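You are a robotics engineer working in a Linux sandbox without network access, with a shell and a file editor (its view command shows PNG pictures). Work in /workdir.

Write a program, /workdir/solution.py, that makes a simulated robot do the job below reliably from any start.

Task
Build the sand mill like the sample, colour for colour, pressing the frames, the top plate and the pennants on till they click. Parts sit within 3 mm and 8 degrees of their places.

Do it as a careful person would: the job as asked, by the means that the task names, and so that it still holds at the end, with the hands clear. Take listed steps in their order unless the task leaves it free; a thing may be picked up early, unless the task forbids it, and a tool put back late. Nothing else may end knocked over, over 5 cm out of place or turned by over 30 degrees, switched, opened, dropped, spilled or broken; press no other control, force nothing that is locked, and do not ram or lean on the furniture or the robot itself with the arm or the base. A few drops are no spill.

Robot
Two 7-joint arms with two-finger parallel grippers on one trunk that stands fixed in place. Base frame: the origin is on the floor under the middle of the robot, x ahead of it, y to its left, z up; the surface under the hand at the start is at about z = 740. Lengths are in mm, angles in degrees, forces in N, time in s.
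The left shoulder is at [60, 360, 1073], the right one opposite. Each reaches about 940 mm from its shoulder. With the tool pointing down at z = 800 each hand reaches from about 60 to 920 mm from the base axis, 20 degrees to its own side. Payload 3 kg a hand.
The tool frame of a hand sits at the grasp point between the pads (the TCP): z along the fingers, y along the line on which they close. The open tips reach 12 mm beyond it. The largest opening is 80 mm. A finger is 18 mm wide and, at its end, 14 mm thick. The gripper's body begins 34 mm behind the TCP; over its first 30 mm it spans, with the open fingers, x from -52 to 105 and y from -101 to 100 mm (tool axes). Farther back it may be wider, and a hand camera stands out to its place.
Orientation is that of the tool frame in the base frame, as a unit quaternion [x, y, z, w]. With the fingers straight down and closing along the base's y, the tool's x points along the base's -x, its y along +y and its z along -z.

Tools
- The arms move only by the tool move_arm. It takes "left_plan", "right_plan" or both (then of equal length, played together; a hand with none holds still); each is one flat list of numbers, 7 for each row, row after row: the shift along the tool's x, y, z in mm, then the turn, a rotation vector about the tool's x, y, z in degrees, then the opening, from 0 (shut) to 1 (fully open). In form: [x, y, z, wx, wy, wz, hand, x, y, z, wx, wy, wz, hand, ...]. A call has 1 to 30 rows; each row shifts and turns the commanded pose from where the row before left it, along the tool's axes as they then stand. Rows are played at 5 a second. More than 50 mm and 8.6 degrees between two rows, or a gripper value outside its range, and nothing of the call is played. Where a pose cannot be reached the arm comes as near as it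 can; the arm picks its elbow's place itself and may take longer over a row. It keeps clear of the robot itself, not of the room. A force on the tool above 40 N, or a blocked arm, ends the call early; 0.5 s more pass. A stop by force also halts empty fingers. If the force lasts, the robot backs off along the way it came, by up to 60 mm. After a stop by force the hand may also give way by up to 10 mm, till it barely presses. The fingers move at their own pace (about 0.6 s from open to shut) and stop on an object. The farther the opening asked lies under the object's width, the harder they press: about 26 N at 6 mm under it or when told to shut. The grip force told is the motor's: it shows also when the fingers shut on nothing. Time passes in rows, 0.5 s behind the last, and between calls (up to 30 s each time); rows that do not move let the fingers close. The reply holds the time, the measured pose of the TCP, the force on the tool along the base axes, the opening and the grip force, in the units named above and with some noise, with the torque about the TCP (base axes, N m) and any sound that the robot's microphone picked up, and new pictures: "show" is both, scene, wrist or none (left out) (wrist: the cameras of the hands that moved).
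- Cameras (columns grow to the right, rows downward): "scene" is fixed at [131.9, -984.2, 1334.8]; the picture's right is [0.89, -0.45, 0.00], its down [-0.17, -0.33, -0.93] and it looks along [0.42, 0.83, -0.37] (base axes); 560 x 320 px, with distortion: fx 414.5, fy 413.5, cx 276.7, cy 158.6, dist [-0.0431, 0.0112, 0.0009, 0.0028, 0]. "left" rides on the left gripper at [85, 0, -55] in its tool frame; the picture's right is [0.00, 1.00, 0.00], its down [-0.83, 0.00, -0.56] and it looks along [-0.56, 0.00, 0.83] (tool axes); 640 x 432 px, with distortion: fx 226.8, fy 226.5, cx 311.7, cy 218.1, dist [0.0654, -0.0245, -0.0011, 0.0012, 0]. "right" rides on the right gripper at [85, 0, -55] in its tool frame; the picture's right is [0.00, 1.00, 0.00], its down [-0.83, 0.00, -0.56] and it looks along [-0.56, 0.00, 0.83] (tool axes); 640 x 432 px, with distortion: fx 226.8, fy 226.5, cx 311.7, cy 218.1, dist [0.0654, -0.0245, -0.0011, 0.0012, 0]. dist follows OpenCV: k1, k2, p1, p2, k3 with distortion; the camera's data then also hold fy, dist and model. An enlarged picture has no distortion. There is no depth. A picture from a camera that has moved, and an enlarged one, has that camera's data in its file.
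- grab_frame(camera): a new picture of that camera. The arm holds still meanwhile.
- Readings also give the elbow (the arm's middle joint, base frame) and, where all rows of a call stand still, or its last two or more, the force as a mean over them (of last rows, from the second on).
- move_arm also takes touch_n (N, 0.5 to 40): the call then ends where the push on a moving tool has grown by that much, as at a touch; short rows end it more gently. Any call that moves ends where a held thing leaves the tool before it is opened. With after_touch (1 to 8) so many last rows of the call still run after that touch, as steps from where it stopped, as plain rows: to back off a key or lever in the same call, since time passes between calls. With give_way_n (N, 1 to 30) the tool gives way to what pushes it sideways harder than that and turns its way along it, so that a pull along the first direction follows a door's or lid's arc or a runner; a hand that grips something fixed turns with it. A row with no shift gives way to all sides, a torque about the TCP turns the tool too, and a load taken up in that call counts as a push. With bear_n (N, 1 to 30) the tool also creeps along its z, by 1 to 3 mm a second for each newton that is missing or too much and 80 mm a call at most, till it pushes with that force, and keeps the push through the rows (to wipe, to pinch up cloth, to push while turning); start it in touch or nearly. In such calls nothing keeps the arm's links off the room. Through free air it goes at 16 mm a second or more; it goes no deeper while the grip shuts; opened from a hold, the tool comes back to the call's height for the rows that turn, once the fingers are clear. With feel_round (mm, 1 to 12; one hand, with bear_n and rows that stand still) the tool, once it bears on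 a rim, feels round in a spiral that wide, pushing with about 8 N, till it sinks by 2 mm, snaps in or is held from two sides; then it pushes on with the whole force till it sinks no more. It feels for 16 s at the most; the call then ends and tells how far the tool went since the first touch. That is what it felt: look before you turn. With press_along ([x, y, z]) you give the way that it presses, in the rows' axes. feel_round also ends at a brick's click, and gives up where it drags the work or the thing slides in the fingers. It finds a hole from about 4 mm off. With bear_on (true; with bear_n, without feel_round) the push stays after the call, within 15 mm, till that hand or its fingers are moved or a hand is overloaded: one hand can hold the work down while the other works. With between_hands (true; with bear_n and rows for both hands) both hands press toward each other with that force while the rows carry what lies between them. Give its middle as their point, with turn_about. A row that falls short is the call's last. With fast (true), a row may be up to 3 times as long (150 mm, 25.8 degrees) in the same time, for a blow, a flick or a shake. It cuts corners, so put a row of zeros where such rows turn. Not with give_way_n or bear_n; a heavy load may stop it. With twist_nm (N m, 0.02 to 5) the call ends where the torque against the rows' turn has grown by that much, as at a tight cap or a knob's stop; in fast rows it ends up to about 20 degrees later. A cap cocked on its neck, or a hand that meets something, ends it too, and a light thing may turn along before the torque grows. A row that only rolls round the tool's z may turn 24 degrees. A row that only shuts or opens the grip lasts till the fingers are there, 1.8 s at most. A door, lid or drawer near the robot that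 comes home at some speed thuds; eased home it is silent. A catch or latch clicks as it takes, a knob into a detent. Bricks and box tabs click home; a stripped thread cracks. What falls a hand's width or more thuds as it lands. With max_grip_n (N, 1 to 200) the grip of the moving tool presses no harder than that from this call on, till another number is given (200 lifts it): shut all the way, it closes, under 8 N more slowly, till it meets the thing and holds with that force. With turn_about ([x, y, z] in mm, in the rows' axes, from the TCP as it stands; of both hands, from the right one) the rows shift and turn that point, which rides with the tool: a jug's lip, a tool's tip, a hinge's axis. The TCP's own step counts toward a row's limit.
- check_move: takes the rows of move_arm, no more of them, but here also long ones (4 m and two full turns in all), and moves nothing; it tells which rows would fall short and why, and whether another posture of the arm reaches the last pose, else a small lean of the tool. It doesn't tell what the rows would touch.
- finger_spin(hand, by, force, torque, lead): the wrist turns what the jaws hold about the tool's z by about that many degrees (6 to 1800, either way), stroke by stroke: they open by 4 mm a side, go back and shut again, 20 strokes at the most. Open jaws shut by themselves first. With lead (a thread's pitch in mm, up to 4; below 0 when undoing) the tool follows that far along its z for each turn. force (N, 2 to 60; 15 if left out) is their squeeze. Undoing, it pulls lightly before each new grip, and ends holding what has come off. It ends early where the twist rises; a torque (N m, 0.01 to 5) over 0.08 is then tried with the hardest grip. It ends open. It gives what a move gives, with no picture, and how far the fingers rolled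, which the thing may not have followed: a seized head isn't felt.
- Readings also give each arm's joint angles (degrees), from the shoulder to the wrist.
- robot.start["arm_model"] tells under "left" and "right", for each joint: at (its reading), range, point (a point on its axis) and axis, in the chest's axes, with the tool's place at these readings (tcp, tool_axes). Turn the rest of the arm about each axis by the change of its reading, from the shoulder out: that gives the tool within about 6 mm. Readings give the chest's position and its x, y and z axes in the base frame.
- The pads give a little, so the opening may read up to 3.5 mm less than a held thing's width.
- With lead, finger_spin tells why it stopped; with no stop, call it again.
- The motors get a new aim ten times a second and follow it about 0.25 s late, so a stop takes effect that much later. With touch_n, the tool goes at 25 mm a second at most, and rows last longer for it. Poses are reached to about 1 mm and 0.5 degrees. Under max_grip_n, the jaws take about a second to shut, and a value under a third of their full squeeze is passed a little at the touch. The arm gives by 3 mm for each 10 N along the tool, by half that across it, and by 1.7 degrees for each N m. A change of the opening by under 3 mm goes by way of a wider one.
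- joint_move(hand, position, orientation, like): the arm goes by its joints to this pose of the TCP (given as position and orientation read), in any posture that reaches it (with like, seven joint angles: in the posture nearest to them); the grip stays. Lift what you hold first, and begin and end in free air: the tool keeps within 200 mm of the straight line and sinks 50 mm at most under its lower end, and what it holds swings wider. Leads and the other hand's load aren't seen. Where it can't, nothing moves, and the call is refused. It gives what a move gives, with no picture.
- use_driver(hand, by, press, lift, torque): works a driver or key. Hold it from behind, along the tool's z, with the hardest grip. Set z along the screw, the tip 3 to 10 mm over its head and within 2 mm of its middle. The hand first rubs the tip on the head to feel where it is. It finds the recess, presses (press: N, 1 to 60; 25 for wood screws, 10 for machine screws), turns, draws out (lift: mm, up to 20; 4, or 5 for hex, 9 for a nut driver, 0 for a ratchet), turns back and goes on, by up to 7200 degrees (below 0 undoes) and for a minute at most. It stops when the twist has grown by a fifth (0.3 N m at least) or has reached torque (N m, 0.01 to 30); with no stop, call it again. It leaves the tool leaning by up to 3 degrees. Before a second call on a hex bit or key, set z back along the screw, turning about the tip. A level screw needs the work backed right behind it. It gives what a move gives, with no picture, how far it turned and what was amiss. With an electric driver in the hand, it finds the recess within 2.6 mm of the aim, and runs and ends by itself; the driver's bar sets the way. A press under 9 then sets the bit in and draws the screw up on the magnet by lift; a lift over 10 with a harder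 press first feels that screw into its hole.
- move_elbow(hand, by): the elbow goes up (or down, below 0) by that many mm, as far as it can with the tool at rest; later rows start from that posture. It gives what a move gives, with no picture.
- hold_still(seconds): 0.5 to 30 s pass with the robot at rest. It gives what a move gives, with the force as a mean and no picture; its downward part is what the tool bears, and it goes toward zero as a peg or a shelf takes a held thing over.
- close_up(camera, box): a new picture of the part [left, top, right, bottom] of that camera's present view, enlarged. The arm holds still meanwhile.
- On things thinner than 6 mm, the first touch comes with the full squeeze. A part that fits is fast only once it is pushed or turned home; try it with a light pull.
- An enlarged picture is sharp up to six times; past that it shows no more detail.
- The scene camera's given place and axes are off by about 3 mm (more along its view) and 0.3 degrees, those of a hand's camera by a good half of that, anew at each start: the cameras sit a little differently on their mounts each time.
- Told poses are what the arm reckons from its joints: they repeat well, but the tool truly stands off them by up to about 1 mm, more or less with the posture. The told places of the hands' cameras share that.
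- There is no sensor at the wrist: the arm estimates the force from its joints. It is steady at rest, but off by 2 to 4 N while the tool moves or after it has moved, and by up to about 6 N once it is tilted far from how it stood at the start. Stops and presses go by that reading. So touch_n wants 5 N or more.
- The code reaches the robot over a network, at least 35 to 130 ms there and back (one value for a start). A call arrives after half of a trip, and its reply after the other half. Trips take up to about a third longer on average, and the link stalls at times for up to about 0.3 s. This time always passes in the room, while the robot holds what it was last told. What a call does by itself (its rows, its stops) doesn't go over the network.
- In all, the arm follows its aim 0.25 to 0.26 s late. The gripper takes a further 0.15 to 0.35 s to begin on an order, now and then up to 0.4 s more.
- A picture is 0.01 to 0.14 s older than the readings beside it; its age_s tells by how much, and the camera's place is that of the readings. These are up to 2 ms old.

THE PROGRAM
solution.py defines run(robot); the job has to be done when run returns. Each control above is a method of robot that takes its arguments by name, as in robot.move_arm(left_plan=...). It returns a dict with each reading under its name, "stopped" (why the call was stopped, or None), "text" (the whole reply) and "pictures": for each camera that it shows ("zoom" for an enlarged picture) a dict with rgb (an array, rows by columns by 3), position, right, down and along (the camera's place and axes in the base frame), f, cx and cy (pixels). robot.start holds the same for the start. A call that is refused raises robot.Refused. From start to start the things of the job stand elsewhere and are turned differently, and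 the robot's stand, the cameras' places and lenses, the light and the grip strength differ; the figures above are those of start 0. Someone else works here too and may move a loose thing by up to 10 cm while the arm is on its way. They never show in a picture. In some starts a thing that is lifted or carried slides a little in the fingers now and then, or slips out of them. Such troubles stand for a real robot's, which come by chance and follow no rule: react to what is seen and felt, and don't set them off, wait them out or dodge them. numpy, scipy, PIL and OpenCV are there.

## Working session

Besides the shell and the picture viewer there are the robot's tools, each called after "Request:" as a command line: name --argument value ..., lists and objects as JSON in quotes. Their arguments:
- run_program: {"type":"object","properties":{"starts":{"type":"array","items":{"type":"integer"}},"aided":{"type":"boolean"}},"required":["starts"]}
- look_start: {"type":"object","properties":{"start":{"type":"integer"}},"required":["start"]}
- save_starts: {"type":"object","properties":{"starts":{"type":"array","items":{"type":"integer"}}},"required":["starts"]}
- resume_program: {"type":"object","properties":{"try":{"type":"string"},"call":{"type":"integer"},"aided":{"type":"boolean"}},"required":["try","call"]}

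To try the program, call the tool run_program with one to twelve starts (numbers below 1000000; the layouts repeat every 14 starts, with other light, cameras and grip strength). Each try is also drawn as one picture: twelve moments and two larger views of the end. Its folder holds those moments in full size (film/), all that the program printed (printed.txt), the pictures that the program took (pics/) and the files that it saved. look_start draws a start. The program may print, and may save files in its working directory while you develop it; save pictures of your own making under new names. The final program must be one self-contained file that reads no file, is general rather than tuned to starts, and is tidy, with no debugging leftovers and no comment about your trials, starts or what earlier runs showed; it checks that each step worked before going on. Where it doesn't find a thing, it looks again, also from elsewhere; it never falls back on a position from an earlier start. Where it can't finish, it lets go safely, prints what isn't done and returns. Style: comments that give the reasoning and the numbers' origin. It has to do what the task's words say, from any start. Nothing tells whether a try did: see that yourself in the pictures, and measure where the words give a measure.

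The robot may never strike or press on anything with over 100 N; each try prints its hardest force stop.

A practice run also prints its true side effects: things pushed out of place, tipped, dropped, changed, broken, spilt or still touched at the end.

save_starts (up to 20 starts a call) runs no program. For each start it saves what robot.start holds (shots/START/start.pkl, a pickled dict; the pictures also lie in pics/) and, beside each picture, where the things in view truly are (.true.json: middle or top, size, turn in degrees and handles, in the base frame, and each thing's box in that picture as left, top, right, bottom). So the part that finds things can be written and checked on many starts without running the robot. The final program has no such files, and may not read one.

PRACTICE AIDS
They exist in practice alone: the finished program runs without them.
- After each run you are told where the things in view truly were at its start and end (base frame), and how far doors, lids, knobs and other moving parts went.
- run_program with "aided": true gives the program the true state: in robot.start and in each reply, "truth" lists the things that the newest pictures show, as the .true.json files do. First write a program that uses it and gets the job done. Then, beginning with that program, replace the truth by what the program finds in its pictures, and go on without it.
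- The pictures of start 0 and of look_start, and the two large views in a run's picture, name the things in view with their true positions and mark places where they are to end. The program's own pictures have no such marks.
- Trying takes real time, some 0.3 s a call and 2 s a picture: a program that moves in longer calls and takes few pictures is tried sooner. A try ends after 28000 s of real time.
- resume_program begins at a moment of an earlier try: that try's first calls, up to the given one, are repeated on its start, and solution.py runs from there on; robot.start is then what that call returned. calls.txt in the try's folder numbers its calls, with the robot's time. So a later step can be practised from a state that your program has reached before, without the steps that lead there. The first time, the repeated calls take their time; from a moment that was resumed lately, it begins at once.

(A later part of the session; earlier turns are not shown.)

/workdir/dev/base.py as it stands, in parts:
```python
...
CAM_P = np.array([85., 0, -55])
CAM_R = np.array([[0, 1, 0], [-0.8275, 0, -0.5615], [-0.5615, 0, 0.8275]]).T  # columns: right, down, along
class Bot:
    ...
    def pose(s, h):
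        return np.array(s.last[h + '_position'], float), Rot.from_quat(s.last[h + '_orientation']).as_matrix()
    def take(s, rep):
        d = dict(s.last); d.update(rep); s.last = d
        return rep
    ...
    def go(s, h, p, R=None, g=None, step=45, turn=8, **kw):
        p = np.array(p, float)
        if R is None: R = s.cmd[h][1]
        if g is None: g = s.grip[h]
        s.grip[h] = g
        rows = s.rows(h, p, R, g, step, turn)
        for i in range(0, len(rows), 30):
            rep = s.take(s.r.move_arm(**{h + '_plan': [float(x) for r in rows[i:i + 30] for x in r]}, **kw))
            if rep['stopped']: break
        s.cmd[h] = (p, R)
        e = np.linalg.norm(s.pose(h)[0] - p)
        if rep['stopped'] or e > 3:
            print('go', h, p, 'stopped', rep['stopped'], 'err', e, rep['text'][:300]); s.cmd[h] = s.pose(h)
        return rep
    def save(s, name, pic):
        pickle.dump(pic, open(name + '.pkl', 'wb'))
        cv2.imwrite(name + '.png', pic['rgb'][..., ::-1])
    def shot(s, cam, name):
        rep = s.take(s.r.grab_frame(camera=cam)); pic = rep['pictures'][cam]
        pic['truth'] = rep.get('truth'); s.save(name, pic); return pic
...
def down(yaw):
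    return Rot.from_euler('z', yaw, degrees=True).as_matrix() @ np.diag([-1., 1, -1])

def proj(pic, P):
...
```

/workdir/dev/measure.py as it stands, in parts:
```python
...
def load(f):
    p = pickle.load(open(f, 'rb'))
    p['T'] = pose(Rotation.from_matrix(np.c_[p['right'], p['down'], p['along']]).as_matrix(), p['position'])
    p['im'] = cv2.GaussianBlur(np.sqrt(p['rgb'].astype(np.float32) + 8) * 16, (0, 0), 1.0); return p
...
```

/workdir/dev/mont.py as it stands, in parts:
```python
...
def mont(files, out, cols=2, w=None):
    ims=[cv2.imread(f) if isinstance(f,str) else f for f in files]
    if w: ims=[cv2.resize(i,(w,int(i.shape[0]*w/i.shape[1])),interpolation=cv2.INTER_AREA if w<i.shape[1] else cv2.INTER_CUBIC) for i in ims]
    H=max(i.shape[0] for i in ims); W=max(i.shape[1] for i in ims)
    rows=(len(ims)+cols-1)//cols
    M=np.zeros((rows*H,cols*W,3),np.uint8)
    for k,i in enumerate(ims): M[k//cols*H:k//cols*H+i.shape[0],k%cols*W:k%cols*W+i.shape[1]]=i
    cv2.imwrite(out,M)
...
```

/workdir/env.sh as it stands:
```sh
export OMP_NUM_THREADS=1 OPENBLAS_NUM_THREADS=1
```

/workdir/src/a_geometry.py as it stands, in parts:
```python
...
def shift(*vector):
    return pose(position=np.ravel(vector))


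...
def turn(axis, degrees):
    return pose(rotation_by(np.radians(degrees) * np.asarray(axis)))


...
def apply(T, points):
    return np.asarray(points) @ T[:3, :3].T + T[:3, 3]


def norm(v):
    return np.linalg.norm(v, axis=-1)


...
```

View /workdir/pics/m1.png

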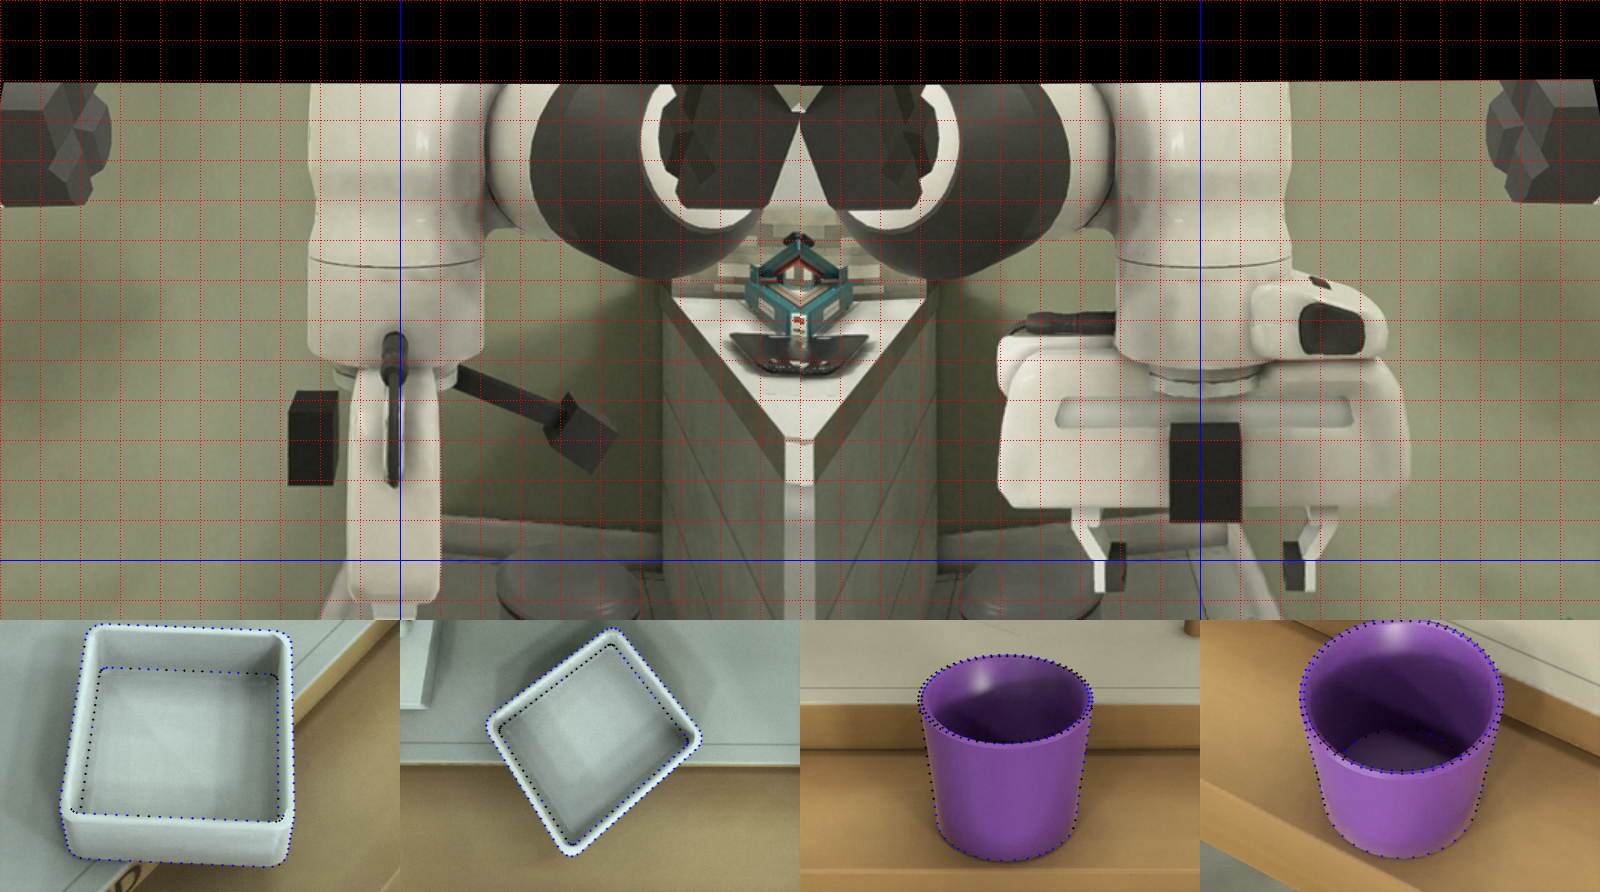

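```bash
cd /workdir && . ./env.sh; cat > dev/ortho.py <<'EOF'
exec(open('dev/measure.py').read().split("if __name__")[0])
from base import proj
ims=[]
for f,F,z in (('runs/004_start7/l1.pkl',shift(662,-75,752)@turn(Z,-45),0),('runs/004_start8/l1.pkl',shift(715,79,752)@turn(Z,-90),-12)):
    p=load(f)
    a, b = np.meshgrid(np.arange(-360, 460, .5), np.arange(220, -200, -.5))
    u = proj(p, apply(F, np.c_[a.ravel(), b.ravel(), 0*a.ravel()+z])).reshape(*a.shape, 2).astype(np.float32)
    im = cv2.remap(p['rgb'][..., ::-1].copy(), u[..., 0], u[..., 1], cv2.INTER_CUBIC)
    im[::40, ::4] = (0, 0, 255); im[::4, ::40] = (0, 0, 255); im[::2, 120::200] = (255,0,0); im[40::200,::2] = (255, 0, 0)
    cv2.circle(im,(720,440),6,(0,0,0),2)
    ims.append(im)
mont([ims[0][150:760],ims[1]],'pics/m1.png',1)
EOF
python3 dev/ortho.py
```

```text
(no output)
```

View /workdir/pics/m1.png

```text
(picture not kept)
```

```bash
cd /workdir
cat > dev/e4.py <<'EOF'
def run(robot):
    b = Bot(robot); rng = np.random.default_rng(1)
    pickle.dump(robot.start, open('start.pkl', 'wb'))
    T = {t['name']: t for t in robot.start['truth']}
    S = np.array(T['sample mill']['centre']); yaw = T['sample mill']['yaw'] + 90
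    Rw = Rot.from_euler('z', yaw - 90, degrees=True).as_matrix()
    F = S - Rw @ [190, 78, 0]; F[2] = 752
    W = lambda p: np.array(p, float) @ Rw.T + F
    def zoom(h, P, name):
        pp, RR = b.pose(h); Rc = RR @ CAM_R
        pic = dict(robot.start['pictures'][h]); pic.update(position=pp + RR @ CAM_P, right=Rc[:, 0], down=Rc[:, 1], along=Rc[:, 2])
        u = proj(pic, P); box = np.clip(np.r_[u.min(0), u.max(0)], 0, [640, 432, 640, 432])
        rep = robot.close_up(camera=h, box=[int(x) for x in box]); z = rep['pictures']['zoom']
        z['tool'] = b.pose(h); z['hand'] = h; z['box'] = box; z['gap'] = b.last[h + '_finger_gap']; z['q'] = b.last[h + '_joint angles']; z['keys'] = list(rep)
        pickle.dump(z, open(name + '.pkl', 'wb'))
    def fingers(h, name, w):
        pp, RR = b.pose(h)
        zoom(h, np.array([[9, -w, 16], [9, w, 16], [-9, -w, -14], [-9, w, -14]]) @ RR.T + pp, name)
    def tool(dyaw, tilt): return down(yaw + dyaw) @ Rot.from_euler('y', -tilt, degrees=True).as_matrix()
    for h in ('left', 'right'): fingers(h, 'fo_' + h, 58)
    park = dict(left=[270, 340, 1080], right=[270, -340, 1080])
    b.go('right', park['right'], g=0); b.take(robot.hold_still(seconds=1)); fingers('right', 'fs_right', 22); b.go('right', park['right'], g=1)
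    ball = np.r_[np.eye(3), -np.eye(3)]
    for h, xs in (('left', (-190, 0)), ('right', (190,))):
        for x in xs:
            b.go(h, W([x, -108, 285]), tool(0, 8))
            pic = b.shot(h, f'wide_{x}'); pic['tool'] = b.pose(h); pic['hand'] = h; b.save(f'wide_{x}', pic)
            for x2 in (-190, 0, 190):
                if abs(x2 - x) < 200: zoom(h, W([[x2 + i * 130, y, z] for i in (-1, 1) for y, z in ((-175, 0), (180, 55))]), f'tile_{x}_{x2}')
            for i, t in enumerate(robot.start['truth']):
                c = Rw.T @ (np.array(t['centre']) - F)
                if max(t['size']) < 135 and c[0] < 330 and abs(np.clip(c[0], -190, 190) - x) < 110:
                    zoom(h, np.array(t['centre']) + rng.uniform(-8, 8, 3) + ball * (np.linalg.norm(t['size']) / 2 + 15), f'part_{x}_{i}')
        for k, (p, dy, tl) in enumerate((([-20, -30, 120], 0, 5), ([0, 0, 100], 70, 0), ([-20, 0, 100], -70, 0))):
            b.go(h, W(p), tool(dy, tl)); b.take(robot.hold_still(seconds=0.5))
            zoom(h, W([[i * 72, j * 42, z] for i in (-1, 1) for j in (-1, 1) for z in (0, 30)]), f'foot_{h}_{k}')
        b.go(h, W([0, -108, 285]), tool(0, 8))
        if h == 'left':
            b.go(h, park[h], down(0), g=0); fingers('left', 'fs_left', 22)
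EOF
sed -i "s/, rep\['text'\]\[:300\])/)/" dev/base.py; cat dev/base.py dev/e4.py > solution.py
```

```text
(no output)
```

Request:
run_program --starts '[14,15,17,18,19,21,22,24,25,26]' --aided true

```text
start 14: the program ran to its end; ended at 43 s after 55 calls; force stops 0; side effects: none; picture: runs/006_start14/film.png
truly, at the start (base frame, mm): white catch pan middle [632.0, 7.0, 758.0], turned 154.0 degrees; purple pail middle [623.0, -82.0, 759.0], turned -141.0 degrees; yellow mill wheel middle [767.0, 258.0, 770.0], turned -90.0 degrees; pink mill wheel middle [678.0, 269.0, 770.0], turned 143.0 degrees; orange mill wheel middle [767.0, 158.0, 770.0], turned -90.0 degrees; yellow hopper middle [740.0, -202.0, 773.0], turned -90.0 degrees; green sieve middle [711.0, -124.0, 760.0], turned -159.0 degrees; blue frame middle [865.0, 148.0, 781.0], turned 100.0 degrees; red frame middle [885.0, 27.0, 781.0], turned 32.0 degrees; green frame middle [911.0, 252.0, 777.0], turned 93.0 degrees; white top plate middle [680.0, 115.0, 761.0], turned -90.0 degrees; red pennant middle [618.0, -135.0, 770.0], turned 87.0 degrees; red pennant middle [650.0, -227.0, 782.0], turned -50.0 degrees; paddle wheel axle middle [725.0, -359.0, 770.0], turned -90.0 degrees; sample mill middle [843.0, -161.0, 878.0], turned -90.0 degrees; steel weight middle [695.0, -468.0, 757.0], turned -86.0 degrees
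truly, at the end (base frame, mm): white catch pan middle [632.0, 7.0, 758.0], turned 154.0 degrees; purple pail middle [623.0, -82.0, 759.0], turned -141.0 degrees; yellow mill wheel middle [767.0, 258.0, 770.0], turned -90.0 degrees; pink mill wheel middle [678.0, 269.0, 770.0], turned 143.0 degrees; orange mill wheel middle [767.0, 158.0, 770.0], turned -90.0 degrees; yellow hopper middle [740.0, -202.0, 773.0], turned -90.0 degrees; green sieve middle [711.0, -124.0, 760.0], turned -159.0 degrees; blue frame middle [865.0, 148.0, 781.0], turned 100.0 degrees; red frame middle [885.0, 27.0, 781.0], turned 32.0 degrees; green frame middle [911.0, 252.0, 777.0], turned 93.0 degrees; white top plate middle [680.0, 115.0, 761.0], turned -90.0 degrees; red pennant middle [618.0, -135.0, 770.0], turned 87.0 degrees; red pennant middle [650.0, -227.0, 782.0], turned -50.0 degrees; teal mill foot middle [765.0, 29.0, 767.0], turned -90.0 degrees; mill work board middle [768.0, 30.0, 751.0], turned -90.0 degrees; sample mill middle [843.0, -161.0, 878.0], turned -90.0 degrees
go right [765.  49. 852.] stopped None err 11.225862995778964

start 15: the program ran to its end; ended at 48 s after 55 calls; force stops 0; side effects: none; picture: runs/006_start15/film.png
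truly, at the start (base frame, mm): white catch pan middle [580.0, -147.0, 757.0], turned -99.0 degrees; purple pail middle [648.0, -171.0, 766.0], turned 89.0 degrees; yellow mill wheel middle [717.0, 108.0, 770.0], turned -90.0 degrees; pink mill wheel middle [601.0, 127.0, 770.0], turned 113.0 degrees; orange mill wheel middle [717.0, 8.0, 770.0], turned -90.0 degrees; yellow hopper middle [654.0, -354.0, 772.0], turned -88.0 degrees; green sieve middle [682.0, -257.0, 760.0], turned -90.0 degrees; blue frame middle [843.0, 17.0, 781.0], turned -64.0 degrees; red frame middle [814.0, -153.0, 781.0], turned 103.0 degrees; green frame middle [834.0, 134.0, 781.0], turned -129.0 degrees; white top plate middle [621.0, 16.0, 761.0], turned 31.0 degrees; red pennant middle [589.0, -264.0, 782.0], turned -151.0 degrees; red pennant middle [571.0, -364.0, 770.0], turned 157.0 degrees; sample mill middle [793.0, -311.0, 878.0], turned -90.0 degrees; teal mill foot middle [715.0, -121.0, 767.0], turned -90.0 degrees; mill work board middle [718.0, -120.0, 751.0], turned -90.0 degrees
truly, at the end (base frame, mm): white catch pan middle [580.0, -147.0, 757.0], turned -99.0 degrees; purple pail middle [648.0, -171.0, 766.0], turned 89.0 degrees; yellow mill wheel middle [717.0, 108.0, 770.0], turned -90.0 degrees; pink mill wheel middle [601.0, 127.0, 770.0], turned 113.0 degrees; orange mill wheel middle [717.0, 8.0, 770.0], turned -90.0 degrees; yellow hopper middle [654.0, -354.0, 772.0], turned -88.0 degrees; green sieve middle [682.0, -257.0, 760.0], turned -90.0 degrees; blue frame middle [843.0, 17.0, 781.0], turned -64.0 degrees; red frame middle [814.0, -153.0, 781.0], turned 103.0 degrees; green frame middle [834.0, 134.0, 781.0], turned -129.0 degrees; white top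 plate middle [621.0, 16.0, 761.0], turned 31.0 degrees; red pennant middle [589.0, -264.0, 782.0], turned -151.0 degrees; red pennant middle [571.0, -364.0, 770.0], turned 157.0 degrees; teal mill foot middle [715.0, -121.0, 767.0], turned -90.0 degrees; mill work board middle [718.0, -120.0, 751.0], turned -90.0 degrees; sample mill middle [793.0, -311.0, 878.0], turned -90.0 degrees
go left [ 715. -121.  852.] stopped None err 5.367494760127843

start 17: the program ran to its end; ended at 47 s after 58 calls; force stops 0; side effects: none; picture: runs/006_start17/film.png
truly, at the start (base frame, mm): white catch pan middle [585.0, -133.0, 759.0], turned -122.0 degrees; purple pail middle [571.0, 66.0, 754.0], turned -19.0 degrees; yellow mill wheel middle [717.0, 208.0, 770.0], turned -90.0 degrees; pink mill wheel middle [617.0, 243.0, 770.0], turned -45.0 degrees; orange mill wheel middle [717.0, 108.0, 770.0], turned -90.0 degrees; yellow hopper middle [690.0, -252.0, 773.0], turned -90.0 degrees; green sieve middle [701.0, -126.0, 760.0], turned 0.0 degrees; blue frame middle [834.0, 115.0, 781.0], turned -145.0 degrees; red frame middle [861.0, -10.0, 777.0], turned 82.0 degrees; green frame middle [837.0, 226.0, 781.0], turned -75.0 degrees; white top plate middle [630.0, 65.0, 761.0], turned -90.0 degrees; red pennant middle [796.0, -106.0, 782.0], turned 62.0 degrees; red pennant middle [607.0, -249.0, 782.0], turned 9.0 degrees; paddle wheel axle middle [675.0, -409.0, 770.0], turned -90.0 degrees; sample mill middle [793.0, -211.0, 878.0], turned -90.0 degrees; steel weight middle [645.0, -518.0, 757.0], turned -86.0 degrees
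truly, at the end (base frame, mm): white catch pan middle [585.0, -133.0, 759.0], turned -122.0 degrees; purple pail middle [571.0, 66.0, 754.0], turned -19.0 degrees; yellow mill wheel middle [717.0, 208.0, 770.0], turned -90.0 degrees; pink mill wheel middle [617.0, 243.0, 770.0], turned -45.0 degrees; orange mill wheel middle [717.0, 108.0, 770.0], turned -90.0 degrees; yellow hopper middle [690.0, -252.0, 773.0], turned -90.0 degrees; green sieve middle [701.0, -126.0, 760.0], turned 0.0 degrees; blue frame middle [834.0, 115.0, 781.0], turned -145.0 degrees; red frame middle [861.0, -10.0, 777.0], turned 82.0 degrees; green frame middle [837.0, 226.0, 781.0], turned -75.0 degrees; white top plate middle [630.0, 65.0, 761.0], turned -90.0 degrees; red pennant middle [796.0, -106.0, 782.0], turned 62.0 degrees; red pennant middle [607.0, -249.0, 782.0], turned 9.0 degrees; teal mill foot middle [715.0, -21.0, 767.0], turned -90.0 degrees; mill work board middle [718.0, -20.0, 751.0], turned -90.0 degrees; sample mill middle [793.0, -211.0, 878.0], turned -90.0 degrees

start 18: the program crashed; ended at 0 s after 0 calls; force stops 0; side effects: none; picture: runs/006_start18/film.png
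truly, at the start (base frame, mm): white catch pan middle [600.0, -166.0, 760.0], turned -45.0 degrees; purple pail middle [502.0, -117.0, 754.0], turned -54.0 degrees; yellow mill wheel middle [502.0, 88.0, 770.0], turned -45.0 degrees; pink mill wheel middle [374.0, -9.0, 758.0], turned -56.0 degrees; orange mill wheel middle [572.0, 18.0, 770.0], turned -45.0 degrees; yellow hopper middle [808.0, -256.0, 773.0], turned -45.0 degrees; green sieve middle [745.0, -190.0, 760.0], turned 140.0 degrees; blue frame middle [637.0, 84.0, 776.0], turned 131.0 degrees; red frame middle [774.0, -9.0, 781.0], turned 143.0 degrees; green frame middle [548.0, 167.0, 781.0], turned -72.0 degrees; white top plate middle [541.0, -74.0, 761.0], turned -45.0 degrees; red pennant middle [750.0, -327.0, 782.0], turned 135.0 degrees; red pennant middle [679.0, -220.0, 782.0], turned -39.0 degrees; teal mill foot middle [662.0, -75.0, 767.0], turned -45.0 degrees; mill work board middle [663.0, -73.0, 751.0], turned -45.0 degrees
truly, at the end (base frame, mm): white catch pan middle [600.0, -166.0, 760.0], turned -45.0 degrees; purple pail middle [502.0, -117.0, 754.0], turned -54.0 degrees; yellow mill wheel middle [502.0, 88.0, 770.0], turned -45.0 degrees; pink mill wheel middle [374.0, -9.0, 758.0], turned -56.0 degrees; orange mill wheel middle [572.0, 18.0, 770.0], turned -45.0 degrees; yellow hopper middle [808.0, -256.0, 773.0], turned -45.0 degrees; green sieve middle [745.0, -190.0, 760.0], turned 140.0 degrees; blue frame middle [637.0, 84.0, 776.0], turned 131.0 degrees; red frame middle [774.0, -9.0, 781.0], turned 143.0 degrees; green frame middle [548.0, 167.0, 781.0], turned -72.0 degrees; white top plate middle [541.0, -74.0, 761.0], turned -45.0 degrees; red pennant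 middle [750.0, -327.0, 782.0], turned 135.0 degrees; red pennant middle [679.0, -220.0, 782.0], turned -39.0 degrees; teal mill foot middle [662.0, -75.0, 767.0], turned -45.0 degrees; mill work board middle [663.0, -73.0, 751.0], turned -45.0 degrees
Traceback (most recent call last):
  File "solution.py", line 75, in run
    S = np.array(T['sample mill']['centre']); yaw = T['sample mill']['yaw'] + 90
                 ~^^^^^^^^^^^^^^^
KeyError: 'sample mill'

start 19: the program ran to its end; ended at 46 s after 56 calls; force stops 0; side effects: none; picture: runs/006_start19/film.png
truly, at the start (base frame, mm): white catch pan middle [630.0, -95.0, 760.0], turned -2.0 degrees; purple pail middle [874.0, -138.0, 754.0], turned -46.0 degrees; yellow mill wheel middle [717.0, 158.0, 770.0], turned -90.0 degrees; pink mill wheel middle [639.0, 191.0, 770.0], turned -92.0 degrees; orange mill wheel middle [717.0, 58.0, 770.0], turned -90.0 degrees; yellow hopper middle [690.0, -302.0, 773.0], turned -90.0 degrees; green sieve middle [682.0, -207.0, 760.0], turned -90.0 degrees; blue frame middle [854.0, 72.0, 779.0], turned 168.0 degrees; red frame middle [794.0, -99.0, 781.0], turned -93.0 degrees; green frame middle [789.0, 152.0, 781.0], turned 92.0 degrees; white top plate middle [630.0, 15.0, 761.0], turned -90.0 degrees; red pennant middle [575.0, -92.0, 770.0], turned -61.0 degrees; red pennant middle [605.0, -331.0, 782.0], turned 141.0 degrees; sample mill middle [793.0, -261.0, 878.0], turned -90.0 degrees; teal mill foot middle [715.0, -71.0, 767.0], turned -90.0 degrees; mill work board middle [717.0, -70.0, 751.0], turned -90.0 degrees
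truly, at the end (base frame, mm): white catch pan middle [630.0, -95.0, 760.0], turned -2.0 degrees; purple pail middle [874.0, -138.0, 754.0], turned -46.0 degrees; yellow mill wheel middle [717.0, 158.0, 770.0], turned -90.0 degrees; pink mill wheel middle [639.0, 191.0, 770.0], turned -92.0 degrees; orange mill wheel middle [717.0, 58.0, 770.0], turned -90.0 degrees; yellow hopper middle [690.0, -302.0, 773.0], turned -90.0 degrees; green sieve middle [682.0, -207.0, 760.0], turned -90.0 degrees; blue frame middle [854.0, 72.0, 779.0], turned 168.0 degrees; red frame middle [794.0, -99.0, 781.0], turned -93.0 degrees; green frame middle [789.0, 152.0, 781.0], turned 92.0 degrees; white top plate middle [630.0, 15.0, 761.0], turned -90.0 degrees; red pennant middle [575.0, -92.0, 770.0], turned -61.0 degrees; red pennant middle [605.0, -331.0, 782.0], turned 141.0 degrees; teal mill foot middle [715.0, -71.0, 767.0], turned -90.0 degrees; mill work board middle [717.0, -70.0, 751.0], turned -90.0 degrees; sample mill middle [793.0, -261.0, 878.0], turned -90.0 degrees

start 21: the program ran to its end; ended at 48 s after 56 calls; force stops 0; side effects: none; picture: runs/006_start21/film.png
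truly, at the start (base frame, mm): white catch pan middle [736.0, -342.0, 756.0], turned 56.0 degrees; purple pail middle [717.0, 98.0, 754.0], turned 43.0 degrees; yellow mill wheel middle [471.0, 109.0, 770.0], turned 33.0 degrees; pink mill wheel middle [459.0, 14.0, 770.0], turned -45.0 degrees; orange mill wheel middle [522.0, 71.0, 770.0], turned -138.0 degrees; yellow hopper middle [808.0, -256.0, 773.0], turned -45.0 degrees; green sieve middle [735.0, -194.0, 760.0], turned -45.0 degrees; blue frame middle [627.0, 49.0, 781.0], turned -117.0 degrees; red frame middle [740.0, -16.0, 781.0], turned -126.0 degrees; green frame middle [567.0, 185.0, 781.0], turned -176.0 degrees; white top plate middle [527.0, -34.0, 761.0], turned -137.0 degrees; red pennant middle [604.0, -210.0, 770.0], turned 139.0 degrees; red pennant middle [785.0, -61.0, 782.0], turned -92.0 degrees; teal mill foot middle [662.0, -75.0, 767.0], turned -45.0 degrees; sample mill middle [852.0, -155.0, 878.0], turned -45.0 degrees; mill work board middle [663.0, -72.0, 751.0], turned -45.0 degrees
truly, at the end (base frame, mm): white catch pan middle [736.0, -342.0, 756.0], turned 56.0 degrees; purple pail middle [717.0, 98.0, 754.0], turned 43.0 degrees; yellow mill wheel middle [471.0, 109.0, 770.0], turned 33.0 degrees; pink mill wheel middle [459.0, 14.0, 770.0], turned -45.0 degrees; orange mill wheel middle [522.0, 71.0, 770.0], turned -138.0 degrees; yellow hopper middle [808.0, -256.0, 773.0], turned -45.0 degrees; green sieve middle [735.0, -194.0, 760.0], turned -45.0 degrees; blue frame middle [627.0, 49.0, 781.0], turned -117.0 degrees; red frame middle [740.0, -16.0, 781.0], turned -126.0 degrees; green frame middle [567.0, 185.0, 781.0], turned -176.0 degrees; white top plate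 middle [527.0, -34.0, 761.0], turned -137.0 degrees; red pennant middle [604.0, -210.0, 770.0], turned 139.0 degrees; red pennant middle [785.0, -61.0, 782.0], turned -92.0 degrees; teal mill foot middle [662.0, -75.0, 767.0], turned -45.0 degrees; mill work board middle [663.0, -72.0, 751.0], turned -45.0 degrees; sample mill middle [852.0, -155.0, 878.0], turned -45.0 degrees
go left [ 586.12785027 -152.17157288 1037.        ] stopped None err 8.886281825587888

start 22: the program ran to its end; ended at 43 s after 56 calls; force stops 0; side effects: none; picture: runs/006_start22/film.png
truly, at the start (base frame, mm): white catch pan middle [586.0, 50.0, 759.0], turned 1.0 degrees; purple pail middle [559.0, 11.0, 755.0], turned -100.0 degrees; yellow mill wheel middle [717.0, 308.0, 770.0], turned -90.0 degrees; pink mill wheel middle [642.0, 318.0, 770.0], turned -38.0 degrees; orange mill wheel middle [692.0, 197.0, 770.0], turned -80.0 degrees; yellow hopper middle [710.0, -178.0, 772.0], turned -82.0 degrees; green sieve middle [805.0, 103.0, 760.0], turned 2.0 degrees; blue frame middle [829.0, 7.0, 781.0], turned -5.0 degrees; red frame middle [794.0, 215.0, 781.0], turned 71.0 degrees; green frame middle [817.0, 318.0, 781.0], turned 91.0 degrees; white top plate middle [630.0, 165.0, 761.0], turned -90.0 degrees; red pennant middle [566.0, 146.0, 770.0], turned -28.0 degrees; red pennant middle [587.0, -143.0, 770.0], turned -36.0 degrees; sample mill middle [793.0, -111.0, 878.0], turned -90.0 degrees; teal mill foot middle [715.0, 79.0, 767.0], turned -90.0 degrees; mill work board middle [718.0, 80.0, 751.0], turned -90.0 degrees
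truly, at the end (base frame, mm): white catch pan middle [586.0, 50.0, 759.0], turned 1.0 degrees; purple pail middle [559.0, 11.0, 755.0], turned -100.0 degrees; yellow mill wheel middle [717.0, 308.0, 770.0], turned -90.0 degrees; pink mill wheel middle [642.0, 318.0, 770.0], turned -38.0 degrees; orange mill wheel middle [692.0, 197.0, 770.0], turned -80.0 degrees; yellow hopper middle [710.0, -178.0, 772.0], turned -82.0 degrees; green sieve middle [805.0, 103.0, 760.0], turned 2.0 degrees; blue frame middle [829.0, 7.0, 781.0], turned -5.0 degrees; red frame middle [794.0, 215.0, 781.0], turned 71.0 degrees; green frame middle [817.0, 318.0, 781.0], turned 91.0 degrees; white top plate middle [630.0, 165.0, 761.0], turned -90.0 degrees; red pennant middle [566.0, 146.0, 770.0], turned -28.0 degrees; red pennant middle [587.0, -143.0, 770.0], turned -36.0 degrees; teal mill foot middle [715.0, 79.0, 767.0], turned -90.0 degrees; mill work board middle [718.0, 80.0, 751.0], turned -90.0 degrees; sample mill middle [793.0, -111.0, 878.0], turned -90.0 degrees

start 24: the program ran to its end; ended at 47 s after 58 calls; force stops 0; side effects: none; picture: runs/006_start24/film.png
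truly, at the start (base frame, mm): white catch pan middle [630.0, 5.0, 760.0], turned -2.0 degrees; purple pail middle [572.0, -86.0, 754.0], turned 22.0 degrees; yellow mill wheel middle [690.0, 294.0, 769.0], turned 82.0 degrees; pink mill wheel middle [634.0, 235.0, 770.0], turned -90.0 degrees; orange mill wheel middle [717.0, 158.0, 770.0], turned -90.0 degrees; yellow hopper middle [690.0, -202.0, 773.0], turned -90.0 degrees; green sieve middle [689.0, -113.0, 760.0], turned -150.0 degrees; blue frame middle [817.0, 122.0, 781.0], turned -59.0 degrees; red frame middle [823.0, 4.0, 781.0], turned -2.0 degrees; green frame middle [854.0, 299.0, 777.0], turned 15.0 degrees; white top plate middle [630.0, 115.0, 761.0], turned -90.0 degrees; red pennant middle [562.0, -30.0, 770.0], turned -76.0 degrees; red pennant middle [783.0, -53.0, 782.0], turned 143.0 degrees; sample mill middle [793.0, -161.0, 878.0], turned -90.0 degrees; paddle wheel axle middle [675.0, -359.0, 770.0], turned -90.0 degrees; teal mill foot middle [715.0, 29.0, 767.0], turned -90.0 degrees
truly, at the end (base frame, mm): white catch pan middle [630.0, 5.0, 760.0], turned -2.0 degrees; purple pail middle [572.0, -86.0, 754.0], turned 22.0 degrees; yellow mill wheel middle [690.0, 294.0, 769.0], turned 82.0 degrees; pink mill wheel middle [634.0, 235.0, 770.0], turned -90.0 degrees; orange mill wheel middle [717.0, 158.0, 770.0], turned -90.0 degrees; yellow hopper middle [690.0, -202.0, 773.0], turned -90.0 degrees; green sieve middle [689.0, -113.0, 760.0], turned -150.0 degrees; blue frame middle [817.0, 122.0, 781.0], turned -59.0 degrees; red frame middle [823.0, 4.0, 781.0], turned -2.0 degrees; green frame middle [854.0, 299.0, 777.0], turned 15.0 degrees; white top plate middle [630.0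, 115.0, 761.0], turned -90.0 degrees; red pennant middle [562.0, -30.0, 770.0], turned -76.0 degrees; red pennant middle [783.0, -53.0, 782.0], turned 143.0 degrees; teal mill foot middle [715.0, 29.0, 767.0], turned -90.0 degrees; mill work board middle [717.0, 30.0, 751.0], turned -90.0 degrees; sample mill middle [793.0, -161.0, 878.0], turned -90.0 degrees

start 25: the program ran to its end; ended at 44 s after 56 calls; force stops 0; side effects: none; picture: runs/006_start25/film.png
truly, at the start (base frame, mm): white catch pan middle [605.0, -88.0, 760.0], turned -25.0 degrees; purple pail middle [575.0, -192.0, 754.0], turned -13.0 degrees; yellow mill wheel middle [773.0, 208.0, 770.0], turned -74.0 degrees; pink mill wheel middle [609.0, 209.0, 770.0], turned -140.0 degrees; orange mill wheel middle [717.0, 108.0, 770.0], turned -90.0 degrees; yellow hopper middle [690.0, -252.0, 773.0], turned -90.0 degrees; green sieve middle [682.0, -157.0, 760.0], turned -90.0 degrees; blue frame middle [805.0, 105.0, 781.0], turned -93.0 degrees; red frame middle [854.0, 13.0, 780.0], turned 158.0 degrees; green frame middle [868.0, 195.0, 779.0], turned 100.0 degrees; white top plate middle [601.0, 83.0, 761.0], turned -122.0 degrees; red pennant middle [620.0, -192.0, 782.0], turned -90.0 degrees; red pennant middle [601.0, -262.0, 782.0], turned 57.0 degrees; sample mill middle [793.0, -211.0, 878.0], turned -90.0 degrees; paddle wheel axle middle [675.0, -409.0, 770.0], turned -90.0 degrees; teal mill foot middle [715.0, -21.0, 767.0], turned -90.0 degrees
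truly, at the end (base frame, mm): white catch pan middle [605.0, -88.0, 760.0], turned -25.0 degrees; purple pail middle [575.0, -192.0, 754.0], turned -13.0 degrees; yellow mill wheel middle [773.0, 208.0, 770.0], turned -74.0 degrees; pink mill wheel middle [609.0, 209.0, 770.0], turned -140.0 degrees; orange mill wheel middle [717.0, 108.0, 770.0], turned -90.0 degrees; yellow hopper middle [690.0, -252.0, 773.0], turned -90.0 degrees; green sieve middle [682.0, -157.0, 760.0], turned -90.0 degrees; blue frame middle [805.0, 105.0, 781.0], turned -93.0 degrees; red frame middle [854.0, 13.0, 780.0], turned 158.0 degrees; green frame middle [868.0, 195.0, 779.0], turned 100.0 degrees; white top plate middle [601.0, 83.0, 761.0], turned -122.0 degrees; red pennant middle [620.0, -192.0, 782.0], turned -90.0 degrees; red pennant middle [601.0, -262.0, 782.0], turned 57.0 degrees; teal mill foot middle [715.0, -21.0, 767.0], turned -90.0 degrees; mill work board middle [717.0, -20.0, 751.0], turned -90.0 degrees; sample mill middle [793.0, -211.0, 878.0], turned -90.0 degrees

start 26: the program ran to its end; ended at 47 s after 56 calls; force stops 0; side effects: none; picture: runs/006_start26/film.png
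truly, at the start (base frame, mm): white catch pan middle [599.0, 62.0, 760.0], turned 13.0 degrees; purple pail middle [601.0, -69.0, 766.0], turned -3.0 degrees; yellow mill wheel middle [717.0, 308.0, 770.0], turned -90.0 degrees; pink mill wheel middle [611.0, 319.0, 770.0], turned -114.0 degrees; orange mill wheel middle [717.0, 208.0, 770.0], turned -90.0 degrees; yellow hopper middle [690.0, -152.0, 773.0], turned -90.0 degrees; green sieve middle [670.0, -79.0, 760.0], turned -3.0 degrees; blue frame middle [802.0, 156.0, 781.0], turned 72.0 degrees; red frame middle [861.0, 58.0, 778.0], turned 107.0 degrees; green frame middle [809.0, 333.0, 781.0], turned 79.0 degrees; white top plate middle [629.0, 201.0, 761.0], turned -6.0 degrees; red pennant middle [698.0, -16.0, 782.0], turned 167.0 degrees; red pennant middle [617.0, -228.0, 763.0], turned 140.0 degrees; sample mill middle [793.0, -111.0, 878.0], turned -90.0 degrees; paddle wheel axle middle [675.0, -309.0, 770.0], turned -90.0 degrees; teal mill foot middle [715.0, 79.0, 767.0], turned -90.0 degrees
truly, at the end (base frame, mm): white catch pan middle [599.0, 62.0, 760.0], turned 13.0 degrees; purple pail middle [601.0, -69.0, 766.0], turned -3.0 degrees; yellow mill wheel middle [717.0, 308.0, 770.0], turned -90.0 degrees; pink mill wheel middle [611.0, 319.0, 770.0], turned -114.0 degrees; orange mill wheel middle [717.0, 208.0, 770.0], turned -90.0 degrees; yellow hopper middle [690.0, -152.0, 773.0], turned -90.0 degrees; green sieve middle [670.0, -79.0, 760.0], turned -3.0 degrees; blue frame middle [802.0, 156.0, 781.0], turned 72.0 degrees; red frame middle [861.0, 58.0, 778.0], turned 107.0 degrees; green frame middle [809.0, 333.0, 781.0], turned 79.0 degrees; white top plate middle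 [629.0, 201.0, 761.0], turned -6.0 degrees; red pennant middle [698.0, -16.0, 782.0], turned 167.0 degrees; red pennant middle [617.0, -228.0, 763.0], turned 140.0 degrees; teal mill foot middle [715.0, 79.0, 767.0], turned -90.0 degrees; mill work board middle [717.0, 80.0, 751.0], turned -90.0 degrees; sample mill middle [793.0, -111.0, 878.0], turned -90.0 degrees
```

```bash
cd /workdir; ls runs; ls runs/*start14; df -h . | tail -1; du -sh runs
```

```text
002_start1
003_start2
004_start0
004_start1
004_start10
004_start11
004_start12
004_start3
004_start4
004_start5
004_start6
004_start7
004_start8
004_start9
005_start2
006_start14
006_start15
006_start17
006_start18
006_start19
006_start21
006_start22
006_start24
006_start25
006_start26
calls.txt
film
film.png
fo_left.pkl
fo_right.pkl
foot_left_0.pkl
foot_left_1.pkl
foot_left_2.pkl
foot_right_0.pkl
foot_right_1.pkl
foot_right_2.pkl
fs_left.pkl
fs_right.pkl
part_-190_10.pkl
part_-190_2.pkl
part_-190_3.pkl
part_-190_4.pkl
part_-190_7.pkl
part_-190_9.pkl
part_0_0.pkl
part_0_10.pkl
part_0_8.pkl
part_190_1.pkl
part_190_11.pkl
part_190_12.pkl
part_190_5.pkl
part_190_6.pkl
pics
printed.txt
solution.py
start.pkl
tile_-190_-190.pkl
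tile_-190_0.pkl
tile_0_-190.pkl
tile_0_0.pkl
tile_0_190.pkl
tile_190_0.pkl
tile_190_190.pkl
wide_-190.pkl
wide_-190.png
wide_0.pkl
wide_0.png
wide_190.pkl
wide_190.png
/dev/vda        252G  2.1G   80G   3% /
681M	runs
```

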